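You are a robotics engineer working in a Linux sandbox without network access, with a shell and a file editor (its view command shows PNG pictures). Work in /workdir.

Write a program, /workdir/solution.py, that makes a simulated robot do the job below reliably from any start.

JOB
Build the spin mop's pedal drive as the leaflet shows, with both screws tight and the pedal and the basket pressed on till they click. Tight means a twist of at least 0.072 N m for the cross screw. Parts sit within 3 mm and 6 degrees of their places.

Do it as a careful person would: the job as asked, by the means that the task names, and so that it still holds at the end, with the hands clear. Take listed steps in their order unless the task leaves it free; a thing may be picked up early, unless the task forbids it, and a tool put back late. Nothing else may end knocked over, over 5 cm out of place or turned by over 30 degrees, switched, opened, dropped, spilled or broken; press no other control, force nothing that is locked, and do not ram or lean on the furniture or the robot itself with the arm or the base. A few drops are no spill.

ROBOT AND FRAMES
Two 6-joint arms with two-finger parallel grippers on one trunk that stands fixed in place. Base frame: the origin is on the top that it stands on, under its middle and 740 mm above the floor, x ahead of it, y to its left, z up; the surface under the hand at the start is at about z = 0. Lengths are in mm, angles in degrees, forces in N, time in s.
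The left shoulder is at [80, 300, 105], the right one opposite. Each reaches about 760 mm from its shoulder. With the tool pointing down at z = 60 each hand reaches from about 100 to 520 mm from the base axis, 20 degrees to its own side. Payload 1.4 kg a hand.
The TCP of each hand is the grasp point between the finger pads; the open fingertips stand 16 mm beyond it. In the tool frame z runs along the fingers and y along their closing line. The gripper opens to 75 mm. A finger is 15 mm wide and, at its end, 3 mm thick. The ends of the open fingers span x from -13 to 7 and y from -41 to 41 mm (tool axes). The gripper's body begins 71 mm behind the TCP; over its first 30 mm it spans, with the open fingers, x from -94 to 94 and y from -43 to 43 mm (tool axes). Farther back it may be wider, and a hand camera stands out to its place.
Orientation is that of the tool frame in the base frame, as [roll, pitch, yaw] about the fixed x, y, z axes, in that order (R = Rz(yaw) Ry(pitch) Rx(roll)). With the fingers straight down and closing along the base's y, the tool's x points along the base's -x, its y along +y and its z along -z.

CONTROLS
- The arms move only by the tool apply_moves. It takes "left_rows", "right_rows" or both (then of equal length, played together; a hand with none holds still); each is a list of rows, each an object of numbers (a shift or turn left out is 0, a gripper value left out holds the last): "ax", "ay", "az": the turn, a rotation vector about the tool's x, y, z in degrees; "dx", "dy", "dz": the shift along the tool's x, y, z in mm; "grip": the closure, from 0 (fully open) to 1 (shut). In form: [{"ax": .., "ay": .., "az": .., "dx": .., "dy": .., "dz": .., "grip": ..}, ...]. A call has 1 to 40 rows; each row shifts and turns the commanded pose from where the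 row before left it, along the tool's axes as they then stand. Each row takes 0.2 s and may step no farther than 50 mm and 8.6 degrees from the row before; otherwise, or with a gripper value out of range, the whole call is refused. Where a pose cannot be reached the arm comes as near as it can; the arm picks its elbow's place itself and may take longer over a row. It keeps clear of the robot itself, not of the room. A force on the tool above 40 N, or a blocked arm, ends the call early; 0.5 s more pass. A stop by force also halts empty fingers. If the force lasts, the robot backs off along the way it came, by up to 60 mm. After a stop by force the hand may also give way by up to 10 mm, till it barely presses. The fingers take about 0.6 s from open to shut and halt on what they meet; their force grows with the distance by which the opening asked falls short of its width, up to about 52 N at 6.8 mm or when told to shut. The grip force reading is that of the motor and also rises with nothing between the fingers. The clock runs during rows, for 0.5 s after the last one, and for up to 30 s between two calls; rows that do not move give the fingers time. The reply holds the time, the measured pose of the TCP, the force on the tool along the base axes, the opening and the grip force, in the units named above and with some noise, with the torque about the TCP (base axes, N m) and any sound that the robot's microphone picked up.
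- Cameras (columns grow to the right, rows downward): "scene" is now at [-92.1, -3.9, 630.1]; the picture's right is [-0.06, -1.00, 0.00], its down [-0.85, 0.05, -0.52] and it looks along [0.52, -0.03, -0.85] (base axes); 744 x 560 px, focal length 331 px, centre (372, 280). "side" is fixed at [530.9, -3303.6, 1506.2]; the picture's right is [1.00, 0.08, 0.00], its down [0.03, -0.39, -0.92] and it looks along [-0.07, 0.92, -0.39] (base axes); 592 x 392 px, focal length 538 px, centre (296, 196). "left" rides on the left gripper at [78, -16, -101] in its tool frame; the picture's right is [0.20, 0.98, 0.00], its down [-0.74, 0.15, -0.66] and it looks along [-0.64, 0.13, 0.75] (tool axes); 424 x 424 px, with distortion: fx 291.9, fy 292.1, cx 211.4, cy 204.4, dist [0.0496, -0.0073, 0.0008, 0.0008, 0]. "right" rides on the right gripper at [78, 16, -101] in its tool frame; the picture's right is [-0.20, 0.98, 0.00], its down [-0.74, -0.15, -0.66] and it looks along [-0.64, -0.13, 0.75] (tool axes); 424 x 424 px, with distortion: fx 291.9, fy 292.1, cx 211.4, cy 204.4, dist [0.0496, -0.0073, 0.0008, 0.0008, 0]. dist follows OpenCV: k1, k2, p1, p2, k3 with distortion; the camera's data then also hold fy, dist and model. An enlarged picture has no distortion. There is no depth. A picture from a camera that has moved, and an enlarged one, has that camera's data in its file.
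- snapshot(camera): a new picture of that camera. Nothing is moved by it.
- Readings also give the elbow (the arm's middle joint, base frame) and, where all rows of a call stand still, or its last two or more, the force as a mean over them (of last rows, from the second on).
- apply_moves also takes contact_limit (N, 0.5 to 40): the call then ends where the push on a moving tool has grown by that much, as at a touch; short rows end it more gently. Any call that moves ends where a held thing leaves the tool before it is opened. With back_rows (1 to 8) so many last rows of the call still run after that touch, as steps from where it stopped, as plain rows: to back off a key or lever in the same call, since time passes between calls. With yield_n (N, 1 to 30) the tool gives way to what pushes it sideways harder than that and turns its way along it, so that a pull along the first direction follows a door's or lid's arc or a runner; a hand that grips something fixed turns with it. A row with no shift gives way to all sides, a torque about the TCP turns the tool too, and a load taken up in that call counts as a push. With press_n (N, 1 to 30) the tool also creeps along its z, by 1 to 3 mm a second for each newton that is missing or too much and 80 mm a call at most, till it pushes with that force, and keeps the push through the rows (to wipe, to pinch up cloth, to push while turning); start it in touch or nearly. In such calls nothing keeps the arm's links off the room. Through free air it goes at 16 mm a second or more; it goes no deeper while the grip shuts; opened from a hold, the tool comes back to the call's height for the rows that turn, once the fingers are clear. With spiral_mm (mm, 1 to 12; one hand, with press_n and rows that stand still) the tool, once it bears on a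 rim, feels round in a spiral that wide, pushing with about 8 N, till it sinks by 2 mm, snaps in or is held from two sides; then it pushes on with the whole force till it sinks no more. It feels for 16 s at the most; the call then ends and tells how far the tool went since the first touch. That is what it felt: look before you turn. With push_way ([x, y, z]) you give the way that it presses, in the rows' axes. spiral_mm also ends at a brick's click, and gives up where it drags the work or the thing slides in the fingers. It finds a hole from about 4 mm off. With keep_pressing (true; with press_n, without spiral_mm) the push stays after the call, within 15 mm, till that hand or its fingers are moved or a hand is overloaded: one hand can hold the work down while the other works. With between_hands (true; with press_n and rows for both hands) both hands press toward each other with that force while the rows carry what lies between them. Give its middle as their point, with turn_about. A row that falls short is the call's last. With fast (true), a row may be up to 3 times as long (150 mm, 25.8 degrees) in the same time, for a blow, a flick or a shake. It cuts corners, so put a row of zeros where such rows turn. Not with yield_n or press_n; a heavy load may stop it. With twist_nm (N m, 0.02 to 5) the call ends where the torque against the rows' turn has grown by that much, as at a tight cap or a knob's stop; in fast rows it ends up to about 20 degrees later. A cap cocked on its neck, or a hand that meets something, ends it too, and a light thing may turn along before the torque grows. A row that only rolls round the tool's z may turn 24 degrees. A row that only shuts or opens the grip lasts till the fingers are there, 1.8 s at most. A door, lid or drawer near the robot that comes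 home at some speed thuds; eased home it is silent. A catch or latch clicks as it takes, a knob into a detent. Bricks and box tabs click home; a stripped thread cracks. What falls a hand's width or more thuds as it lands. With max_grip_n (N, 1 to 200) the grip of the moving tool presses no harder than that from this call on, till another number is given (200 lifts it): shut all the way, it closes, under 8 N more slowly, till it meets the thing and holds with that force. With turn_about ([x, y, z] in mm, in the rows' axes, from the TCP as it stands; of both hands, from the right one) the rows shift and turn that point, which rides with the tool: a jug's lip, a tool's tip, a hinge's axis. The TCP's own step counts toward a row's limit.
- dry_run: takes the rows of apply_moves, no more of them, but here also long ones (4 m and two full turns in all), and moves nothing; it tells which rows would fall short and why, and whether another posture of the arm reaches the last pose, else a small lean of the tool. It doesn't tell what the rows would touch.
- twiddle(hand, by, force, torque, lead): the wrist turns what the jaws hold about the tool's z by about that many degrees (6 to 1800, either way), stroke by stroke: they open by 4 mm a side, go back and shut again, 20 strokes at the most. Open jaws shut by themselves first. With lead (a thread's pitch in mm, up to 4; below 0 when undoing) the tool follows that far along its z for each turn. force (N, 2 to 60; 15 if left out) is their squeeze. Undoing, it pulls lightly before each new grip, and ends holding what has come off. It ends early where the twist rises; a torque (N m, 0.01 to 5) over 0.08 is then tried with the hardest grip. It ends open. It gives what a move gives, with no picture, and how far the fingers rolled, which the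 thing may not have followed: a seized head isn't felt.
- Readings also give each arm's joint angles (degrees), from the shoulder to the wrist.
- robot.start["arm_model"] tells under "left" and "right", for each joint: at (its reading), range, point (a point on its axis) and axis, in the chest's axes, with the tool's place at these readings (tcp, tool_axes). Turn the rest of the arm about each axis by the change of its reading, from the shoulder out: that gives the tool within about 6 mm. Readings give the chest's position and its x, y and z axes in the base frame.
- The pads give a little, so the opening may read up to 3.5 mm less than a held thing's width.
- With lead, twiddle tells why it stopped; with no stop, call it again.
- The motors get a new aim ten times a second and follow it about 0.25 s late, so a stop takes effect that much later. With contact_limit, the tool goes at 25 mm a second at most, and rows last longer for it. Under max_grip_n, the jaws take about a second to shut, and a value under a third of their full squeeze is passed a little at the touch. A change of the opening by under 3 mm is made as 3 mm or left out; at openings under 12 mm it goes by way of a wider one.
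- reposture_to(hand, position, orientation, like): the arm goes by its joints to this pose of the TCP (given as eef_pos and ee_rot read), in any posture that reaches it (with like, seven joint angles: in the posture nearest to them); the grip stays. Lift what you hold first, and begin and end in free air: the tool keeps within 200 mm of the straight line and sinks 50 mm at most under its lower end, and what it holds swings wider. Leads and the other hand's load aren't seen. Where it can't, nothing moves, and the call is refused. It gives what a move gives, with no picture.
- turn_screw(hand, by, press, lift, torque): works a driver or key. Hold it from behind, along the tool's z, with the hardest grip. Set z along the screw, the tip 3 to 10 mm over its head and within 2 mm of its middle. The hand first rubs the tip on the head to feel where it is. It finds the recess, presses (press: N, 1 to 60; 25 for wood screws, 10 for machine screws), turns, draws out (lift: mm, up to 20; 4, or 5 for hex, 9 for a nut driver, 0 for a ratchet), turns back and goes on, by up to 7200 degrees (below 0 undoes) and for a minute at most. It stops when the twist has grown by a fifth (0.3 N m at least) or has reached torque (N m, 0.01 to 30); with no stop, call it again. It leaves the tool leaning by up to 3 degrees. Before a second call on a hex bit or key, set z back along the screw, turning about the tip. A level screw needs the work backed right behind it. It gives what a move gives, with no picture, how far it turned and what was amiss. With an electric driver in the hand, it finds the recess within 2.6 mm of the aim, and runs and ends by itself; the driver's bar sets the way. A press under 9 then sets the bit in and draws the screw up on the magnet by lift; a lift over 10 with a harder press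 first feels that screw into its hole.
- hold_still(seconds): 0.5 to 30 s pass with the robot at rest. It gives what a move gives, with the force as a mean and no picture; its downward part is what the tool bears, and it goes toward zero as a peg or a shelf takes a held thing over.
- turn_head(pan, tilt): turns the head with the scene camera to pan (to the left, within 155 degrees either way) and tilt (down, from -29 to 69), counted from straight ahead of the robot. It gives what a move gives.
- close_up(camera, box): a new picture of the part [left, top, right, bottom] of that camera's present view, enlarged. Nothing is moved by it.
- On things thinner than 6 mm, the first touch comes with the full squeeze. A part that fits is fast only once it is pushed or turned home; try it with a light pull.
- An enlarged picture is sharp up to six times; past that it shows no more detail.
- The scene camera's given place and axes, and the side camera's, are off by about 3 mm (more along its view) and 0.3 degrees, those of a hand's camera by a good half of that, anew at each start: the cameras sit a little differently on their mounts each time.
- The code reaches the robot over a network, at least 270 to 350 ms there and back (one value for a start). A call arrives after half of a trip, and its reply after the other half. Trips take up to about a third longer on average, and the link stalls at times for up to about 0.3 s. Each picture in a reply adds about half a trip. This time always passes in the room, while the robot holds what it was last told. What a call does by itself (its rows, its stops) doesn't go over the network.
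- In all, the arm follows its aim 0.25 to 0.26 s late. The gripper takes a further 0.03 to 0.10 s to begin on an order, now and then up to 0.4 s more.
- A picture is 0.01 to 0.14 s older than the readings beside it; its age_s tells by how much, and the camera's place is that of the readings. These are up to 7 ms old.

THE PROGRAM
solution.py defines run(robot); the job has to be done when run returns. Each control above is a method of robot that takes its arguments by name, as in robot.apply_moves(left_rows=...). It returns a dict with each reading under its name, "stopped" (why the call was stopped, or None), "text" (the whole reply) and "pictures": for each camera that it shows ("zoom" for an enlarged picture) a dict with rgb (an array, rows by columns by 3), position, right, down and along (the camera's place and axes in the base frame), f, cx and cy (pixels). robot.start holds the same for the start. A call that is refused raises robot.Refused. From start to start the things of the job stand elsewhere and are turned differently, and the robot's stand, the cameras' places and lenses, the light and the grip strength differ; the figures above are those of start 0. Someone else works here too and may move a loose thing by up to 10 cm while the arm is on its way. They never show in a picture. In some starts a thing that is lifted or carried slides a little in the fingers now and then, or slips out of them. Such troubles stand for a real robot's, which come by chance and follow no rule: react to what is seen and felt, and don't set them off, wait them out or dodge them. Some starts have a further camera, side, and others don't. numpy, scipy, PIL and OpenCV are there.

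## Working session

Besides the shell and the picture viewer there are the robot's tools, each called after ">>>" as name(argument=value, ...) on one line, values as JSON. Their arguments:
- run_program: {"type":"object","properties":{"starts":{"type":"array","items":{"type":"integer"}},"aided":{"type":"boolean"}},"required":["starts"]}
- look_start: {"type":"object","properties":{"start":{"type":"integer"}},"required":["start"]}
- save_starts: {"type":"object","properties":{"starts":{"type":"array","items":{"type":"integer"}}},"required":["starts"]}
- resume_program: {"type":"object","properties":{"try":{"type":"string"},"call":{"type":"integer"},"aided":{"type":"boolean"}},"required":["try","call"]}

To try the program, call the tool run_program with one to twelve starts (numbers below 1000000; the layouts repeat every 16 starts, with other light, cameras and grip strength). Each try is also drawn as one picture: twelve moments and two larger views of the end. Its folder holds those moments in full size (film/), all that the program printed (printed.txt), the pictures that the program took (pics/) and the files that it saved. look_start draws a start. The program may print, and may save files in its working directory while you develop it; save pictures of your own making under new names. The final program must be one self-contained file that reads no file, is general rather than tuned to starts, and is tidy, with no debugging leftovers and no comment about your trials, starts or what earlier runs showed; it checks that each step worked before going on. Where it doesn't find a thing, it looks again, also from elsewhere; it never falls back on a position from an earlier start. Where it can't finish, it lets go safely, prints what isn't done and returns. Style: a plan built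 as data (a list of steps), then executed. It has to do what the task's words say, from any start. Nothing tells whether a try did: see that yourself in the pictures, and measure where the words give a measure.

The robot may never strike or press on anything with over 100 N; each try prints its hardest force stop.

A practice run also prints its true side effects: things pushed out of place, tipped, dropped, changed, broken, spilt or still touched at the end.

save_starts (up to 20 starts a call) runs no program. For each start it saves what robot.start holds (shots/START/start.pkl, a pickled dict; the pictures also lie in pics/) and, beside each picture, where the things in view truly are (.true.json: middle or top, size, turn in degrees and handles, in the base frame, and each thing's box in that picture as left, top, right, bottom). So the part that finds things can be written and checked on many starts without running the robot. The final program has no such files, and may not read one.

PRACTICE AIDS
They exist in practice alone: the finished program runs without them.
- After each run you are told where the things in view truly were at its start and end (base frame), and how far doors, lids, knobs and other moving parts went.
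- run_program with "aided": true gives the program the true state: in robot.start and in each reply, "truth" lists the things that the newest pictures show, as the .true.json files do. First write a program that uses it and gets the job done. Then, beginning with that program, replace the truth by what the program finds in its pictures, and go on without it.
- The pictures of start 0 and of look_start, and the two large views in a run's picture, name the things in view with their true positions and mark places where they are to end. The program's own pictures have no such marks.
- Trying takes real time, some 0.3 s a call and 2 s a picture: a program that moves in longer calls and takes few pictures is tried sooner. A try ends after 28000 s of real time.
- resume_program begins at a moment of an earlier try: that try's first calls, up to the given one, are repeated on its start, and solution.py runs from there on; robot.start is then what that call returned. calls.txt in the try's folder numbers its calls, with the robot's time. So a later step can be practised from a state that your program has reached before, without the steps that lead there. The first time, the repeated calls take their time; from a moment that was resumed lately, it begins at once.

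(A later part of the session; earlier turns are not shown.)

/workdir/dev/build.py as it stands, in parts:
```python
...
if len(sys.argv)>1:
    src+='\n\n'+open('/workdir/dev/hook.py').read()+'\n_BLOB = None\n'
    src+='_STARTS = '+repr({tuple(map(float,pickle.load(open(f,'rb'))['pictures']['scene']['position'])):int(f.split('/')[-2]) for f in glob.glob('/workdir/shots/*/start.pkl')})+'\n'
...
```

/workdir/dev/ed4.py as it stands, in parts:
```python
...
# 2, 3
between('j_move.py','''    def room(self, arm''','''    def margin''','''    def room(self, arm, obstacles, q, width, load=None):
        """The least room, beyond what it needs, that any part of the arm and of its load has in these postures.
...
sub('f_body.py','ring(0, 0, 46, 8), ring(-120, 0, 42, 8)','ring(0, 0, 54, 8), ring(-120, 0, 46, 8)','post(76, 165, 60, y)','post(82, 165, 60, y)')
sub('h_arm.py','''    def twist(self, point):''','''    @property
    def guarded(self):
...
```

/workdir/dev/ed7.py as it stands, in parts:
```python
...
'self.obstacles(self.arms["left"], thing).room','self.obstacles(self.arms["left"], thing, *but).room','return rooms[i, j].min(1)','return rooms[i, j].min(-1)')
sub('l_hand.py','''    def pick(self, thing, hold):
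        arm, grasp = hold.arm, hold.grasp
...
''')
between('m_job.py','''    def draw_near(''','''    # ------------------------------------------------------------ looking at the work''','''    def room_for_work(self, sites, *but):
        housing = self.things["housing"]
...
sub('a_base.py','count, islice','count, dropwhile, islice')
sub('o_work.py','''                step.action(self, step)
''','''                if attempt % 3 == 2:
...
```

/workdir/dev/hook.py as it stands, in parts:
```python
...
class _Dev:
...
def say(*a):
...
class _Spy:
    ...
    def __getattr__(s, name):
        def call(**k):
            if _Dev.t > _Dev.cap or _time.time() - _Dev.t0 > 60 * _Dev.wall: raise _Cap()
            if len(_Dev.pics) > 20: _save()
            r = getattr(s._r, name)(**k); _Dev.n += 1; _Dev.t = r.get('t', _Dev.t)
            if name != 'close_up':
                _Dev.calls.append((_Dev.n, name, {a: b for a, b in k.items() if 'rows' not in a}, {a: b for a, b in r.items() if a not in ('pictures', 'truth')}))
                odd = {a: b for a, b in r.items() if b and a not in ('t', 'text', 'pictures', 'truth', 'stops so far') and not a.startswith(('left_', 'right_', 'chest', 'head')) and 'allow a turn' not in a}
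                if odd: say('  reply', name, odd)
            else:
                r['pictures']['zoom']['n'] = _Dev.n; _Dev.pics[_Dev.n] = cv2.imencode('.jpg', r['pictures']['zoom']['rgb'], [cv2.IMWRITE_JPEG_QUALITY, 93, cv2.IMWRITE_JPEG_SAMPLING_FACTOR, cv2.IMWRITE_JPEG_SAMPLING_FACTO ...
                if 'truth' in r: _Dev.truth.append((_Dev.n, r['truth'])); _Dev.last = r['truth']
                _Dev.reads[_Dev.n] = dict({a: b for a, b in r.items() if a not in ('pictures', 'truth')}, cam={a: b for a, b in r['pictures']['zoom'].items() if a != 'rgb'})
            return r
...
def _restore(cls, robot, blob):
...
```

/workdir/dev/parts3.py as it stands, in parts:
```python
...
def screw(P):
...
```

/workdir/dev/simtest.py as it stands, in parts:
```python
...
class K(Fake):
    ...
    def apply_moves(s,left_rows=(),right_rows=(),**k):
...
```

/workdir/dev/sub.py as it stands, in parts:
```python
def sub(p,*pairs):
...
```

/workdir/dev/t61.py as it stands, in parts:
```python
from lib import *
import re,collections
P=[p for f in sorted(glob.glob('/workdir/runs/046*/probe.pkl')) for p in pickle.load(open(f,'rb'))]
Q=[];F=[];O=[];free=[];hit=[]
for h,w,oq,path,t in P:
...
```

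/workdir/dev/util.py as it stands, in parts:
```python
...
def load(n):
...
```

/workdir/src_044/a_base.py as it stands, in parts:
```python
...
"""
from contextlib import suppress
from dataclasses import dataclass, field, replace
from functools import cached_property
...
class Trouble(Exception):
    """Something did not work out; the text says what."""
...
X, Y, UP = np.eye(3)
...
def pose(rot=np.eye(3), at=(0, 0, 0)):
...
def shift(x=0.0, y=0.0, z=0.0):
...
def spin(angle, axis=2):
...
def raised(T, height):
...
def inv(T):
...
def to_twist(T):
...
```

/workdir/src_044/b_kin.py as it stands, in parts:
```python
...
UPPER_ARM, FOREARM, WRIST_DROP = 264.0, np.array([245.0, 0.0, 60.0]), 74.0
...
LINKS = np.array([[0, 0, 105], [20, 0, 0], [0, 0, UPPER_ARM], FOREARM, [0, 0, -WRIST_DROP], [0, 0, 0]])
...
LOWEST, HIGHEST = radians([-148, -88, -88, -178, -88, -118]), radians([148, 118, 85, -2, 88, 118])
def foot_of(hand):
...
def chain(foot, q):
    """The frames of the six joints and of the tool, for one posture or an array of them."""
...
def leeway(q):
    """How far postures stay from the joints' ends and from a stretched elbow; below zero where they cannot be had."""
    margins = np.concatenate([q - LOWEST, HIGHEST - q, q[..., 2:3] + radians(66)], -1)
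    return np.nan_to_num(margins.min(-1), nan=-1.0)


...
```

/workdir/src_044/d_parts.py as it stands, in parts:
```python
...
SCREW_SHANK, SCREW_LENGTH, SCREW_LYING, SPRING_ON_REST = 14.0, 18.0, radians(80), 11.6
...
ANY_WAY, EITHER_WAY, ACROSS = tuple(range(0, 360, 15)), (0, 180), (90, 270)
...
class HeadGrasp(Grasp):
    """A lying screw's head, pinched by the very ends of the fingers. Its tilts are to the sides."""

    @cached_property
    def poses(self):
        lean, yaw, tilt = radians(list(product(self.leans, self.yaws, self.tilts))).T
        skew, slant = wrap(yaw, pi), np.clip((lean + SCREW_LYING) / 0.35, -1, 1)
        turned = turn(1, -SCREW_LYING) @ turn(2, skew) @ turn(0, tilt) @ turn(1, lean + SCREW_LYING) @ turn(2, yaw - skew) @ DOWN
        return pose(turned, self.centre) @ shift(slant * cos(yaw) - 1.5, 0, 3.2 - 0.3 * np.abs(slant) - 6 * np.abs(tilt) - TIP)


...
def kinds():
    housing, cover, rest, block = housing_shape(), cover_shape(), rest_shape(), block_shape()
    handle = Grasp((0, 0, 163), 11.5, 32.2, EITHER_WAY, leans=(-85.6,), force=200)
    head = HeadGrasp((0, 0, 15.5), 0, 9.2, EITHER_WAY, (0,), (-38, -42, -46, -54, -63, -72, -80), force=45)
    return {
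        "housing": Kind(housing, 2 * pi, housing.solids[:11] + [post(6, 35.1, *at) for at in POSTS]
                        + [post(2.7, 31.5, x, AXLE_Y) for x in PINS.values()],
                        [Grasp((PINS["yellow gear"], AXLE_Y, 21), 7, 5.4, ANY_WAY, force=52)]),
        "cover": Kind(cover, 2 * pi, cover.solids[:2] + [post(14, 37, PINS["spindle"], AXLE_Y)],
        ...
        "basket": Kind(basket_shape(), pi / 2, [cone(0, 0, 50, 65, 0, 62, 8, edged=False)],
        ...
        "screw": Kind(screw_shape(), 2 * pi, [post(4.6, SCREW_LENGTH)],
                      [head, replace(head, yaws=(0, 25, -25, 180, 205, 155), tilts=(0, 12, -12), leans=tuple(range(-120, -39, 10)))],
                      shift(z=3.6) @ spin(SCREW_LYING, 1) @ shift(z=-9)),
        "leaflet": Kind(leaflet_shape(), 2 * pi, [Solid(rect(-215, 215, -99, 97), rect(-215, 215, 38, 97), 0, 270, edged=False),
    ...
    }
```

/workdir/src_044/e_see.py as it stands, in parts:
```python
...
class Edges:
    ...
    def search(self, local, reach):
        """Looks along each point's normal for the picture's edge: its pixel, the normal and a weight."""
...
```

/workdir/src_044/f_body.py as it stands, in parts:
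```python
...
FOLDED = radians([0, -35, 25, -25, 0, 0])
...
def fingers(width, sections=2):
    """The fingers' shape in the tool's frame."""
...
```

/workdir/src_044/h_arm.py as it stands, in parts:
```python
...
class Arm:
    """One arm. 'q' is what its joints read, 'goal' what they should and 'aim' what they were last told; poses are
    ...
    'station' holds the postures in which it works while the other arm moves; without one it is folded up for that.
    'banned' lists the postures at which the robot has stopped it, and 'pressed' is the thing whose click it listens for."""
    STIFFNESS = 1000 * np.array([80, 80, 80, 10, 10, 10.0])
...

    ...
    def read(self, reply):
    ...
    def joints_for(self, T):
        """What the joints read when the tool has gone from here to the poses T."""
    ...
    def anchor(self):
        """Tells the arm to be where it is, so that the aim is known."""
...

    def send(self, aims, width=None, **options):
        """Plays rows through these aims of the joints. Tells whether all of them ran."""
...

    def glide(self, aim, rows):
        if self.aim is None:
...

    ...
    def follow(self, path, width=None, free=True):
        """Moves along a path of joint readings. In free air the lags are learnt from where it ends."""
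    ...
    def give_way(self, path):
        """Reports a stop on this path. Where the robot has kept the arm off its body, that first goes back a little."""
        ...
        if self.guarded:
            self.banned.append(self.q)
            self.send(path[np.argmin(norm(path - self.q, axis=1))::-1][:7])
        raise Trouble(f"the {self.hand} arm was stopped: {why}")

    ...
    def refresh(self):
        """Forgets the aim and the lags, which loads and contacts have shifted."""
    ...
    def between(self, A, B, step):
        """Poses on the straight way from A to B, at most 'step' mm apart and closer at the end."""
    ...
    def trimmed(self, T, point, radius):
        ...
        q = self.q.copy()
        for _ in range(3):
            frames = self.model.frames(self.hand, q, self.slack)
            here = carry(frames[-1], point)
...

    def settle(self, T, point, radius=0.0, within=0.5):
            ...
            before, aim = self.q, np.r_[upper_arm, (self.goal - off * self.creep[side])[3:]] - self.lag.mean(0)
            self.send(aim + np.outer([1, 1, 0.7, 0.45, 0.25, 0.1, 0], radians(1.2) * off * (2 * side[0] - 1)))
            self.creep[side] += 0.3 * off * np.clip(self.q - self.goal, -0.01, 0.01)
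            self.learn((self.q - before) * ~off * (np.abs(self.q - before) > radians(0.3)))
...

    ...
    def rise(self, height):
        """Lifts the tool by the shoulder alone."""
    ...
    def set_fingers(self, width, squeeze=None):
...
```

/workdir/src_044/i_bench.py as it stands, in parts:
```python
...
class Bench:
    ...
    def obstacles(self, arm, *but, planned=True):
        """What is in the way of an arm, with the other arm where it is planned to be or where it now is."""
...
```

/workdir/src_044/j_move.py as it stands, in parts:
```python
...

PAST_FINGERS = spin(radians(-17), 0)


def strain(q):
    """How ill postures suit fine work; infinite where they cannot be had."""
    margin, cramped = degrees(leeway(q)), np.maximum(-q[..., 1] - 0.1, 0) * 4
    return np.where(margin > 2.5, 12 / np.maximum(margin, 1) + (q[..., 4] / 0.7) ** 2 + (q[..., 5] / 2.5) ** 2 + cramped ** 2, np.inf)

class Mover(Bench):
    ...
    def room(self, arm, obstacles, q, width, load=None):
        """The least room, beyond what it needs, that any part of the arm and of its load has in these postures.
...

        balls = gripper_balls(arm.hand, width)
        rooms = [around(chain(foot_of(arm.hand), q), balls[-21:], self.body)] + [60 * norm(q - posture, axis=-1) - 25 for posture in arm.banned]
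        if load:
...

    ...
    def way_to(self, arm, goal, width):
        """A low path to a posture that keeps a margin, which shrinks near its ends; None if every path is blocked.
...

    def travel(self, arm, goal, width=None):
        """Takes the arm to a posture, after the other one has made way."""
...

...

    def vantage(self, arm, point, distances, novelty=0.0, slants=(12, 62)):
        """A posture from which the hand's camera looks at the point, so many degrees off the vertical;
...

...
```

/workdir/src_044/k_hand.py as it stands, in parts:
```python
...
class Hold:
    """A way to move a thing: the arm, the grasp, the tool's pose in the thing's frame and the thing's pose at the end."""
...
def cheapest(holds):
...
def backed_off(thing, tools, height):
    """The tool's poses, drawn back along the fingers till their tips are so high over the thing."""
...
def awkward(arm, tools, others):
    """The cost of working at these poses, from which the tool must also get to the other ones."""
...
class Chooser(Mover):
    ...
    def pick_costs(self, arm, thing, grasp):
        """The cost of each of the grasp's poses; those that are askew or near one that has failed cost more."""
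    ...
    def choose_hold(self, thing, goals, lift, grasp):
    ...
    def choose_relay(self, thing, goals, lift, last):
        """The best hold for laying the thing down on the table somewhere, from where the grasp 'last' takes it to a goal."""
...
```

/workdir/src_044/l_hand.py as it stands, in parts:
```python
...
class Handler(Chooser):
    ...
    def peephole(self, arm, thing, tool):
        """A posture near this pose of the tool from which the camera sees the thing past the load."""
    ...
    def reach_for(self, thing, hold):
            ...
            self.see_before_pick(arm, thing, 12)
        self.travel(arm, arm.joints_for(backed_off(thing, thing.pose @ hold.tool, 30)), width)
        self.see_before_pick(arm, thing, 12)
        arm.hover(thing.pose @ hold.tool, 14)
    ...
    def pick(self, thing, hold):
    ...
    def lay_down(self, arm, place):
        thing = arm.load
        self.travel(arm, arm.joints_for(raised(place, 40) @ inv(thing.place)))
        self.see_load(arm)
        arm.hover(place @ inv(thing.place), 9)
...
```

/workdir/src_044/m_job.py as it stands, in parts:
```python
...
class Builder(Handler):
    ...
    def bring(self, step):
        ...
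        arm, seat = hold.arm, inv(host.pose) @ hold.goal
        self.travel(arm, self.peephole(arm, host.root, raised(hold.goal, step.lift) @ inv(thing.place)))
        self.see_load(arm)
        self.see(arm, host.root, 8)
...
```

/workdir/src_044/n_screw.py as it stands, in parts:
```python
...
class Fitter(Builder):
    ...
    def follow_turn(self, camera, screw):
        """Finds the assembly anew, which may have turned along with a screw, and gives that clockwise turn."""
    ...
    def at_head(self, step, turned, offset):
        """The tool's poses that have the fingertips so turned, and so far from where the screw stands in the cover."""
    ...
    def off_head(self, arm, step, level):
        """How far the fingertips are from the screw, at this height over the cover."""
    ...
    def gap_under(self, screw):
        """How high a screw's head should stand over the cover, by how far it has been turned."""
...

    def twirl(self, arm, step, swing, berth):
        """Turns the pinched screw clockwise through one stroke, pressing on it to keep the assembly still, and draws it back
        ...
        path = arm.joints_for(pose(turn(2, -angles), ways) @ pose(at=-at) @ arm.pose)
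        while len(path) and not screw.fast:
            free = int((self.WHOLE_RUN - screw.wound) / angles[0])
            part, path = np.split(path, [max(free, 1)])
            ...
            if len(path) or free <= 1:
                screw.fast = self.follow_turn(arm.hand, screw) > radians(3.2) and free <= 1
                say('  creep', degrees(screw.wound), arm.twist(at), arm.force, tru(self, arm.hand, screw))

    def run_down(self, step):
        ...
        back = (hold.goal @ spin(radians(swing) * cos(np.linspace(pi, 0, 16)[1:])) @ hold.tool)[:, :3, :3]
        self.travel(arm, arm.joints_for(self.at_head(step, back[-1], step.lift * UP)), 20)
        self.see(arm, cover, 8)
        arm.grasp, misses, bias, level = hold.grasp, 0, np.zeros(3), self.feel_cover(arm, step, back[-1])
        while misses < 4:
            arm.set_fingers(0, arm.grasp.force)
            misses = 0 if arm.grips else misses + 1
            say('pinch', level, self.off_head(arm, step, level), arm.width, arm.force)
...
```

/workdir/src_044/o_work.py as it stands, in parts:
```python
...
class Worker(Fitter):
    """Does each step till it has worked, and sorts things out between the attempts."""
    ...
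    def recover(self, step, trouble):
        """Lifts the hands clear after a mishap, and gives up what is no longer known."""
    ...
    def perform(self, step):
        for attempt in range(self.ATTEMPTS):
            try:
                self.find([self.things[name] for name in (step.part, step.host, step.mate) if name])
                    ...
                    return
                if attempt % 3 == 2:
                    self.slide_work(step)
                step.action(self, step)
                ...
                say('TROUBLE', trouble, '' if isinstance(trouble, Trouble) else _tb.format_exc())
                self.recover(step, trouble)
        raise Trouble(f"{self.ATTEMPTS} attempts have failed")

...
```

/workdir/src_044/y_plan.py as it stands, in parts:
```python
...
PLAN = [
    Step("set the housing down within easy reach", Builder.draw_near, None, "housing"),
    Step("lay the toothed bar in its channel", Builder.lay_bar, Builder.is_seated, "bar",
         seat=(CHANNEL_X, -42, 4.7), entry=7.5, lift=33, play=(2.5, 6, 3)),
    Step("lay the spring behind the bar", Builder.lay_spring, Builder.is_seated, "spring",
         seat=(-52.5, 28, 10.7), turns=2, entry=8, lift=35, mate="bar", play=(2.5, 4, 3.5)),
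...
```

```bash
cd /workdir; cp -r src src_045; grep -n "def wrap" -A3 src/a_base.py; grep -n "^SCREW_\|SCREW_LYING =" src/*.py; cat dev/sub.py; cat dev/dry.py
```

```text
74:def wrap(angle, period=2 * pi):
75-    return (angle + period / 2) % period - period / 2
76-
77-
src/d_parts.py:9:SCREW_SHANK, SCREW_LENGTH, SCREW_LYING, SPRING_ON_REST = 14.0, 18.0, radians(80), 11.6
src/n_screw.py:3:SCREW_HOME, SCREW_RUN = COVER_TOP - SCREW_SHANK, 4.8
def sub(p,*pairs):
    p='/workdir/'+(p if '/' in p else 'src/'+p); s=open(p).read()
    for a,b in zip(pairs[::2],pairs[1::2]):
        assert a in s,(p,a); s=s.replace(a,b)
    open(p,'w').write(s)

def between(p,a,b,new):
    p='/workdir/'+(p if '/' in p else 'src/'+p); s=open(p).read(); i=s.index(a); j=s.index(b,i) if b else len(s); open(p,'w').write(s[:i]+new+s[j:])
# whole plan with ideal arms and stubbed sight, on the true layouts
from t11 import *
import t11, lib, traceback
G=Builder.seats.__globals__; LOG=[]
G['say']=lambda *a: LOG.append(a); G['rel']=G['tru']=lambda *a:''; G['_dump']=lambda *a:None; G['_tb']=traceback
class Refused(Exception): pass
def mk(n):
    class R: start=pickle.load(open(f'/workdir/shots/{n}/start.pkl','rb'))
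    R.Refused=Refused; R.hold_still=lambda **k:None
    t11.Builder=lambda r:Worker(R,PLAN); b=bench_for(n); b.rows=0
    S=[]
    for f in glob.glob(f'/workdir/shots/{n}/pics/*.true.json'):
        for t in json.load(open(f))['things']:
            if t['name']=='cross screw' and not any(norm(np.subtract(t['centre'],u['centre']))<5 for u in S): S.append(t)
    for k in (0,1):
        s=b.things[f'screw {k+1}']
        s.put(flat(*S[k]['centre'][:2],radians(S[k]['yaw']))@s.kind.lie if k<len(S) else None)
    rng=np.random.default_rng(n)
    for t in b.things.values():
        if t.place is None and t.name=='leaflet': t.put(flat(800,0,-pi/2))
        if t.place is None:
            sp,room=b.free_spots(t,18); t.put(sp[rng.integers(len(sp))]); print('  (made up',t.name,')')
    b.model.error=None
    for a in b.arms.values(): a.b=b
    return b
def send(s,aims,width=None,**k):
    s.b.rows+=len(aims)+4; s.aim=aims[-1]; d=s.aim-s.q
    s.q=np.clip(s.q,s.aim+s.LAG[0],s.aim+s.LAG[1])
    if width is not None: s.width=s.grasp.width if width==0 and 'trav' not in k and len(aims)==1 else width
    return True
Arm.send=send; Arm.anchor=lambda s:setattr(s,'aim',s.q); _r=Arm.read; Arm.read=lambda s,r:r and _r(s,r)
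_p=Arm.push
def push(s,*a): _p(s,a[0],a[1],0); s.pressed and setattr(s.pressed,"fast",True)
Arm.push=push; Arm.twist=lambda s,p:1
Bench.error=lambda s,c:7; Bench.picture=lambda s,*a:None; Bench.sight=lambda s,*a:True; Handler.see_spring=lambda *a:None
def sr(s,view,thing,starts,*a):
    thing.place=inv(thing.parent.pose)@starts[0]; return True
Bench.sight_rider=sr
class F:
    def __init__(s,T): s.pose=T; s.merit=s.share=1
Bench.fitted=lambda s,v,t,starts,*a:F(starts[0])
Fitter.find_tip=lambda s,v,d,h=None:d.pose[:3,3]; Fitter.feel_length=lambda *a:None
def ft(s,cam,screw):
    who=sys._getframe(1).f_code.co_name; a=radians(8)*(who=='drive' or who=='twirl' and screw.wound>radians(2210)); c=screw.root; ab=pose(at=screw.middle); c.put(ab@spin(-a)@inv(ab)@c.pose); return a
Fitter.follow_turn=ft; Builder.gap_below=lambda *a:0
if __name__=='__main__':
  for n in map(int,sys.argv[1:]):
    t0=time.time(); b=mk(n); LOG.clear(); T=[]
    try:
        for a in b.arms.values(): b.park(a)
        for st in PLAN: t1=time.time(); b.perform(st); T.append(round(time.time()-t1))
        b.wind_up()
    except Trouble as e: print('GAVE UP',st.text,e)
    except Exception: traceback.print_exc()
    print(n,'rows',b.rows,'cpu',T)
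    for l in LOG:
        if l[0]=='sites': print('  site',l[6].round(),round(l[7]),l[5][0].round(),end='')
    print('  ',' | '.join(f'{l[0][:6]} {l[2]:.0f}'+(f'/{l[4]:.0f}' if l[2]>9 else '') for l in LOG if len(l)>1 and isinstance(l[1],str) and l[1]=='direct'))
```

```bash
cd /workdir; python - <<'E'
import sys; sys.path.insert(0,'dev')
from sub import sub, between
sub('a_base.py','"""\nfrom contextlib','"""\nimport re\nfrom contextlib')
sub('b_kin.py','''    """How far postures stay from the joints' ends and from a stretched elbow; below zero where they cannot be had."""
    margins = np.concatenate([q - LOWEST, HIGHEST - q, q[..., 2:3] + radians(66)], -1)
''','''    """How far postures stay from the joints' ends, from a stretched elbow and from having the wrist right over the foot;
    below zero where they cannot be had."""
    upper, fore, hand = np.split(np.cumsum(q[..., 1:4], -1), 3, -1)
    out = LINKS[1, 0] + UPPER_ARM * sin(upper) + FOREARM[0] * cos(fore) + FOREARM[2] * sin(fore) - WRIST_DROP * sin(hand)
    margins = np.concatenate([q - LOWEST, HIGHEST - q, q[..., 2:3] + radians(66), (out - 45) / 60], -1)
''')
between('h_arm.py','    def send(self','    def glide(','''    def rows_for(self, aims):
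        """The rows that lead through these aims of the joints."""
        if self.aim is None:
            self.anchor()
        poses = chain(foot_of(self.hand), np.r_[[self.aim], aims])[-1]
        steps = to_twist(inv(poses[:-1]) @ poses[1:]) * [1, 1, 1, 180 / pi, 180 / pi, 180 / pi]
        return [dict(zip(("dx", "dy", "dz", "ax", "ay", "az"), step)) for step in steps.tolist()]

    def first_refused(self, path):
        """The number of the first posture of a path that the robot says it would not take; None if it would take all."""
        with suppress(self.robot.Refused):
            short = re.search(r"fall short: row (\\d+)", self.robot.dry_run(**{self.hand + "_rows": self.rows_for(path)})["text"])
            return short and int(short[1]) - 1

    def send(self, aims, width=None, **options):
        """Plays rows through these aims of the joints. Tells whether all of them ran."""
        rows = self.rows_for(aims)
        sizes = norm(np.reshape([list(row.values()) for row in rows], (-1, 2, 3)), axis=2) / [49.5, 8.5]
        long = np.flatnonzero(sizes.max(1) > (3 if "fast" in options else 1))
        if len(long):
            return self.send(np.insert(aims, long, (np.r_[[self.aim], aims][long] + aims[long]) / 2, axis=0), width, **options)
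        if width is not None:
            rows = [dict(row, grip=float(np.clip(1 - width / 75, 0, 1))) for row in rows]
        for first in range(0, len(rows), 40):
            self.read(self.robot.apply_moves(**{self.hand + "_rows": rows[first:first + 40]}, **options))
            self.banned += [self.q] * self.guarded
            if self.reply["stopped"] or self.guarded or any("out of reach" in key for key in self.reply):
                self.aim = None
                return False
        self.aim = aims[-1]
        return True

''')
sub('h_arm.py','''            self.banned.append(self.q)
''','',"'banned' lists the postures at which the robot has stopped it","'banned' lists the postures that the robot has refused it",
'''            self.send(aim + np.outer([1, 1, 0.7, 0.45, 0.25, 0.1, 0], radians(1.2) * off * (2 * side[0] - 1)))
''','''            if not self.send(aim + np.outer([1, 1, 0.7, 0.45, 0.25, 0.1, 0], radians(1.2) * off * (2 * side[0] - 1))):
                self.give_way(before[None])
''')
between('j_move.py','    def travel(self','    def vantage(','''    def allowed_way(self, arm, goal, width, beyond=()):
        """A free path to a posture, which the robot agrees to take, as it does the postures beyond it."""
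        for _ in range(5):
            path = self.way_to(arm, goal, width)
            if path is None:
                break
            some = path[::-(len(path) // (40 - len(beyond)) + 1)][::-1]
            k = arm.first_refused(np.array([*some, *beyond]))
            if k is None:
                return path
            arm.banned.append([*some, *beyond][k])
            say('BARRED', arm.hand, k, len(some), degrees(arm.banned[-1]).round())
            if k >= len(some) or norm(some[k] - goal) < 0.15:
                break
        raise Barred(f"the {arm.hand} hand has no free way")

    def travel(self, arm, goal, width=None, then=None):
        """Takes the arm to a posture, after the other one has made way, provided that the tool can then go on through these poses."""
        if leeway(goal) < 0:
            raise Trouble(f"the {arm.hand} hand cannot reach that far")
        other = self.other(arm)
        if other.station is None and np.abs(other.q - FOLDED)[:4].max() > 0.2:
            self.park(other)
        if not arm.load:
            arm.refresh()
        beyond = () if then is None else [q for q in arm.joints_for(then) if leeway(q) > 0.02]
        path = self.allowed_way(arm, goal, max(arm.width, width or 0), beyond)
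        self.working = arm.hand
        arm.follow(path, None if arm.load else width)

    def park(self, arm, swing=0.0):
        goal = FOLDED + [swing, 0, 0, 0, 0, 0]
        if swing and self.room(arm, self.obstacles(arm, planned=False), goal, arm.width, arm.load) < 10:
            raise Trouble(f"the {arm.hand} arm cannot be swung aside")
        if np.abs(arm.q - goal).max() > 0.03:
            arm.follow(self.allowed_way(arm, goal, arm.width))

''')
sub('j_move.py','[60 * norm(q - posture','[150 * norm(q - posture','''PAST_FINGERS = spin(radians(-17), 0)
''','''PAST_FINGERS = spin(radians(-17), 0)
ALL_ROUND = shift(np.array([0, 7, 0, -7, 0]), np.array([0, 0, 7, 0, -7]), -3)


class Barred(Trouble):
    """There is no way to a posture, or the robot would not take it."""
''')
sub('l_hand.py','''thing.pose @ hold.tool, 30)), width)
''','''thing.pose @ hold.tool, 30)), width, ALL_ROUND @ thing.pose @ hold.tool)
''','''        self.travel(arm, arm.joints_for(raised(place, 40) @ inv(thing.place)))
''','''        self.travel(arm, arm.joints_for(raised(place, 40) @ inv(thing.place)), then=ALL_ROUND @ place @ inv(thing.place))
''')
between('l_hand.py','        for _ in range(3):\n            hold = self.choose_hold',None,'''        relays = 0
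        for _ in range(20):
            hold = self.choose_hold(thing, goals, lift, grasp)
            relay = self.choose_relay(thing, goals, lift, grasp) if hold.cost > thing.kind.patience and relays < 2 else Hold(np.inf)
            say(thing.name, 'direct', hold.cost, 'relay', relay.cost)
            if hold.arm is None and relay.cost == np.inf:
                break
            with suppress(Barred):
                self.pick(thing, cheapest([hold, relay]))
                if hold.cost <= relay.cost:
                    return hold
                self.lay_down(relay.arm, relay.goal)
                relays += 1
        raise Trouble(f"no hand can bring the {thing.name} to its place")
''')
sub('m_job.py','''        self.travel(arm, self.peephole(arm, host.root, raised(hold.goal, step.lift) @ inv(thing.place)))
''','''        tool = hold.goal @ inv(thing.place)
        self.travel(arm, self.peephole(arm, host.root, raised(tool, step.lift)), then=ALL_ROUND @ tool)
''')
sub('n_screw.py','''step.lift * UP)), 20)
''','''step.lift * UP)), 20, self.at_head(step, back[::-2], -3 * UP))
''','''        while len(path) and not screw.fast:
''','''        spun = 0.0
        while len(path) and not screw.fast:
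''','''                screw.fast = self.follow_turn(arm.hand, screw) > radians(3.2) and free <= 1
''','''                spun += self.follow_turn(arm.hand, screw)
                screw.fast = spun > radians(3.5 if free <= 1 else 8)
''','''        while misses < 4:
''','''        while misses < 4:
            self.clear_cover(arm, step, level)
''','''    def twirl(self''','''    def clear_cover(self, arm, step, level):
        """Lifts the fingertips off the cover while the head stands high, or the screw would clamp them to it."""
        gap, height = self.gap_under(self.things[step.part]), self.off_head(arm, step, level)[2]
        if gap > 2.2 and height < 0.3 * gap:
            arm.rise(0.6 * gap - height)

    def twirl(self''')
sub('d_parts.py','slant * cos(yaw) - 1.5','slant * cos(yaw - skew) - 1.5','''    """A lying screw's head, pinched by the very ends of the fingers. Its tilts are to the sides."""''','''    """A lying screw, pinched by the very ends of the fingers. Its tilts are to the sides."""''',
'''                      [head, replace(head, yaws=(0, 25, -25, 180, 205, 155), tilts=(0, 12, -12), leans=tuple(range(-120, -39, 10)))],
''','''                      [head, askew, replace(askew, centre=(0, 0, 9), width=SCREW_LENGTH, yaws=ACROSS, tilts=(0,))],
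''','''    return {
        "housing"''','''    askew = replace(head, yaws=(0, 25, -25, 180, 205, 155), tilts=(0, 12, -12), leans=tuple(range(-120, -39, 10)))
    return {
        "housing"''')
sub('o_work.py','''        for attempt in range(self.ATTEMPTS):
''','''        stuck = 0
        for attempt in range(self.ATTEMPTS):
''','''                if attempt % 3 == 2:
''','''                if stuck == 2:
                    stuck = -1
''','''                self.recover(step, trouble)
''','''                stuck += not isinstance(trouble, Lost)
                self.recover(step, trouble)
''')
sub('dev/dry.py','Arm.send=send;','Arm.first_refused=lambda s,p:None; Arm.send=send;')
sub('dev/hook.py',"if name != 'close_up':","if name == 'dry_run':\n                if 'every row' not in r['text']: say('  dry', r['text'][:200])\n            elif name != 'close_up':")
E
grep -n "HeadGrasp" src/*.py | cut -c1-120; cd dev; python t65.py | grep -A8 " 2 [0-9]* [0-9]*$"
```

```text
src/d_parts.py:145:class HeadGrasp(Grasp):
src/d_parts.py:194:    head = HeadGrasp((0, 0, 15.5), 0, 9.2, EITHER_WAY, (0,), (-38, -42, -46, -54, -63, -72, -80), for
src/l_hand.py:89:        short = arm.sink(raised(target, -6), pinch, 1.0) - 6 if isinstance(grasp, HeadGrasp) else arm.s
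left 2 4 1
   (-50, 90, 0) 0.8 15.5 -1.0 [-89.  28.   6. -65.  -2.  -4.]
   (-70, 90, 0) 0.7 inf -7.0 [-89.  48. -32. -28.  -1.  -5.]
   (-60, 90, 0) 0.6 inf -5.0 [-89.  36. -11. -47.  -1.  -5.]
   (-40, 90, 0) 1.2 inf 2.0 [-88.  21.  20. -83.  -2.  -4.]
right 0 11 1
   (-54, 0, 0) 1.7 9.5 -7.0 [127.  -8.  56. -31. -19.  45.]
   (-38, 0, 0) 3.2 inf 1.0 [135.  10.  52. -28. -27.  32.]
   (-42, 0, 0) 2.7 inf -2.0 [134.   5.  53. -29. -25.  35.]
--
right 2 7 0
   (-110, 270, 0) 20.1 inf -29.0 [ 77. -58.  71. -41.   7.   7.]
   (-100, 270, 0) 10.3 inf -27.0 [ 80. -43.  65. -41.   4.   5.]
   (-90, 270, 0) 4.4 inf -24.0 [ 82. -29.  59. -39.   2.   4.]
   (-80, 270, 0) 1.4 inf -23.0 [ 83. -16.  53. -36.   1.   3.]
   (-70, 270, 0) 0.7 inf -6.0 [ 84.  -5.  47. -31.  -0.   2.]
   (-60, 270, 0) 1.0 inf 9.0 [ 84.   6.  40. -26.  -1.   1.]
   (-50, 270, 0) 1.7 inf 10.0 [ 85.  17.  34. -20.  -1.   1.]
```

```bash
cd /workdir; cat > dev/m19.py <<'E'
def run(robot):
    _Dev.wall=11; b0=Worker(robot,PLAN)
    for arm in b0.arms.values(): b0.park(arm); arm.set_fingers(19)
    b=_restore(Worker,robot,_BLOB); th=b.things['screw 1']; out=[]
    gs=[th.kind.grasps[0],replace(th.kind.grasps[1],yaws=(0,25,-25,50,-50,180,205,155,230,130),tilts=(0,12,-12,24,-24),leans=tuple(range(-120,-39,20))),th.kind.grasps[2]]
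    try:
      for w in (19,12):
        for h,arm in b.arms.items():
            real=b0.arms[h]; real.set_fingers(w)
            for gi,g in enumerate(gs):
                tools=th.pose@g.poses; aw=awkward(arm,tools,backed_off(th,tools,30)); c=b.pick_costs(arm,th,g); L=list(product(g.leans,g.yaws,g.tilts))
                for k in np.flatnonzero(aw<8)[::1 if w==19 else 4]:
                    a=arm.joints_for(shift(20,25,40)@tools[k])
                    if leeway(a)<0: continue
                    up=np.r_[a[0]*.8,FOLDED[1]+.5,FOLDED[2]-.3,FOLDED[3],a[4:]*.7]; hi=a-radians([0,8,10,0,0,0])
                    way=arm.joints_for(shift(0,np.arange(20,-21,-2),-2)@tools[k]); way=way[leeway(way)>0]
                    if len(way)<21: continue
                    path=np.r_[np.linspace(real.q,up,9)[1:],np.linspace(up,hi,7)[1:],np.linspace(hi,a,3)[1:],way]
                    j=real.first_refused(path); out.append((w,h,gi,L[k],aw[k],c[k],99 if j is None else 2*(j-16)-24))
    finally: _pk.dump(out,open('probe.pkl','wb'))
E
python dev/build.py m19.py 045_start3 '7 screw 1'
```

```text
resume at call 194
```

>>> run_program(starts=[3], aided=true)

```text
start 3: the program ran to its end; ended at 110 s after 318 calls; force stops 0; side effects: none; picture: runs/047_start3/film.png
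truly, at the start (base frame, mm): gear housing middle [374.0, -93.0, 18.0], turned -94.0 degrees; toothed bar middle [350.0, 52.0, 10.0], turned 95.0 degrees; return spring middle [454.0, 73.0, 12.0], turned 91.0 degrees; yellow gear middle [500.0, -215.0, 15.0], turned 138.0 degrees; red spindle middle [507.0, -321.0, 32.0], turned -177.0 degrees; white gear middle [200.0, 168.0, 15.0], turned 46.0 degrees; gear cover middle [424.0, 239.0, 19.0], turned 61.0 degrees; cross screw middle [73.0, -166.0, 3.0], turned -58.0 degrees; cross screw middle [441.0, -287.0, 3.0], turned 13.0 degrees; spin basket middle [441.0, -433.0, 31.0], turned 105.0 degrees; pedal middle [157.0, -206.0, 8.0], turned -99.0 degrees; screw block middle [242.0, -360.0, 6.0], turned -94.0 degrees; cross screwdriver middle [235.0, -185.0, 15.0], turned -91.0 degrees; spring rest middle [454.0, 72.0, 5.0], turned -89.0 degrees; leaflet middle [641.0, 99.0, 133.0], turned -94.0 degrees
truly, at the end (base frame, mm): gear housing middle [374.0, -93.0, 18.0], turned -94.0 degrees; toothed bar middle [350.0, 52.0, 10.0], turned 95.0 degrees; return spring middle [454.0, 73.0, 12.0], turned 91.0 degrees; yellow gear middle [500.0, -215.0, 15.0], turned 138.0 degrees; red spindle middle [507.0, -321.0, 32.0], turned -177.0 degrees; white gear middle [200.0, 168.0, 15.0], turned 46.0 degrees; gear cover middle [424.0, 239.0, 19.0], turned 61.0 degrees; cross screw middle [73.0, -166.0, 3.0], turned -58.0 degrees; cross screw middle [441.0, -287.0, 3.0], turned 13.0 degrees; spin basket middle [441.0, -433.0, 31.0], turned 105.0 degrees; pedal middle [157.0, -206.0, 8.0], turned -99.0 degrees; screw block middle [242.0, -360.0, 6.0], turned -94.0 degrees; cross screwdriver middle [235.0, -185.0, 15.0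], turned -91.0 degrees; spring rest middle [454.0, 72.0, 5.0], turned -89.0 degrees; leaflet middle [641.0, 99.0, 133.0], turned -94.0 degrees
```

```bash
cd /workdir; python - <<'E'
import pickle
o=pickle.load(open('runs/047_start3/probe.pkl','rb')); n={x[1:4]:x[-1] for x in o if x[0]==12}
for h in ('left','right'):
  for gi in range(3):
    r=sorted([x for x in o if x[:3]==(19,h,gi)],key=lambda x:-x[-1]); print(h,gi,len(r),[x[-1] for x in r])
    for x in r[:12 if gi==1 else 3]: print('  ',x[3],round(x[4],1),round(x[5],1),x[6],n.get(x[1:4]))
print([(x[-1],n[x[1:4]]) for x in o if x[0]==19 and x[1:4] in n])
E
```

```text
left 0 8 [-12, -12, -12, -12, -14, -14, -16, -24]
   (-54, 180, 0) 3.0 inf -12 None
   (-63, 180, 0) 2.1 inf -12 None
   (-72, 180, 0) 1.7 inf -12 None
left 1 86 [10, 8, 8, 6, 6, 6, 6, 4, 4, 4, 4, 4, 2, 2, 2, 2, 2, 0, 0, 0, 0, -2, -2, -2, -2, -2, -2, -2, -2, -2, -4, -4, -4, -4, -4, -4, -4, -6, -6, -8, -8, -8, -8, -10, -10, -10, -10, -10, -12, -12, -12, -12, -12, -14, -14, -14, -14, -14, -14, -16, -16, -16, -18, -20, -22, -24, -24, -24, -24, -24, -24, -24, -24, -24, -24, -24, -26, -26, -26, -28, -28, -30, -30, -30, -30, -30]
   (-120, 205, 24) 3.6 inf 10 None
   (-120, 180, 24) 3.6 inf 8 None
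   (-120, 205, 12) 3.5 21.1 8 None
   (-120, 205, 0) 3.4 inf 6 10
   (-120, 205, -12) 3.8 inf 6 None
   (-100, 180, 24) 1.8 9.2 6 None
   (-100, 205, 24) 2.2 21.7 6 None
   (-120, 50, 24) 1.8 inf 4 6
   (-120, 180, 12) 3.6 inf 4 None
   (-80, 180, 24) 1.2 7.6 4 None
   (-80, 205, 24) 2.6 10.1 4 None
   (-60, 180, 24) 1.9 10.8 4 None
left 2 4 [-4, -14, -24, -24]
   (-50, 90, 0) 0.8 15.5 -4 None
   (-60, 90, 0) 0.6 inf -14 None
   (-70, 90, 0) 0.7 inf -24 -24
right 0 11 [-12, -12, -12, -12, -16, -16, -16, -34, -38, -40, -40]
   (-54, 180, 0) 6.1 inf -12 -10
   (-63, 180, 0) 5.5 inf -12 None
   (-72, 180, 0) 4.9 inf -12 -10
right 1 129 [99, 99, 99, 16, 14, 14, 14, 14, 14, 12, 12, 12, 12, 10, 10, 8, 8, 8, 8, 8, 8, 6, 6, 6, 6, 6, 4, 4, 4, 4, 4, 2, 2, 2, 0, 0, 0, 0, 0, 0, -2, -2, -2, -4, -4, -4, -4, -4, -4, -6, -6, -8, -8, -8, -8, -10, -10, -12, -12, -12, -12, -12, -14, -14, -14, -14, -14, -14, -14, -14, -16, -16, -16, -18, -18, -20, -22, -22, -24, -24, -24, -24, -24, -24, -24, -24, -24, -24, -24, -24, -24, -24, -24, -24, -24, -24, -24, -24, -24, -24, -24, -24, -24, -24, -24, -24, -24, -26, -26, -26, -26, -28, -28, -30, -30, -32, -32, -32, -32, -34, -36, -36, -36, -36, -38, -38, -38, -38, -40]
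   (-120, 230, 0) 3.1 inf 99 None
   (-120, 230, -12) 3.0 inf 99 None
   (-120, 230, -24) 3.6 inf 99 None
   (-120, 205, -24) 2.9 inf 16 None
   (-120, 180, 24) 3.6 inf 14 None
   (-120, 205, 0) 2.4 inf 14 99
   (-120, 205, 12) 3.1 inf 14 None
   (-120, 205, -12) 2.5 inf 14 None
   (-100, 230, 24) 2.1 inf 14 None
   (-100, 205, 24) 2.1 inf 12 None
   (-100, 230, 0) 1.0 5.9 12 None
   (-100, 230, 12) 1.3 8.4 12 14
right 2 5 [10, -12, -24, -24, -26]
   (-60, 270, 0) 1.0 inf 10 None
   (-70, 270, 0) 0.7 inf -12 None
   (-80, 270, 0) 1.4 inf -24 None
[(-24, -24), (-14, -12), (-2, 2), (2, 4), (4, 6), (6, 10), (-14, -12), (-6, -2), (-24, -24), (-2, 2), (-16, -12), (-4, 0), (-12, -8), (-2, 2), (-24, -24), (-26, -26), (-24, -24), (-2, 2), (2, 6), (-24, -24), (-30, -30), (-24, -24), (-24, -24), (-26, -26), (-24, -24), (-40, -40), (-12, -10), (-12, -10), (-10, -6), (10, 14), (14, 99), (-14, -10), (-24, -24), (-24, -24), (-26, -26), (-24, -18), (-2, 2), (10, 14), (0, 2), (-4, 2), (12, 14), (-24, -24), (-24, -24), (-14, -12), (-22, -20), (6, 8), (8, 12), (8, 10), (6, 10), (8, 10), (-16, -12), (-24, -24), (-28, -28), (-26, -26), (-28, -28), (0, 4), (-24, -24), (-40, -40), (-36, -36), (-32, -32), (-24, -20), (-26, -26), (-24, -24)]
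```

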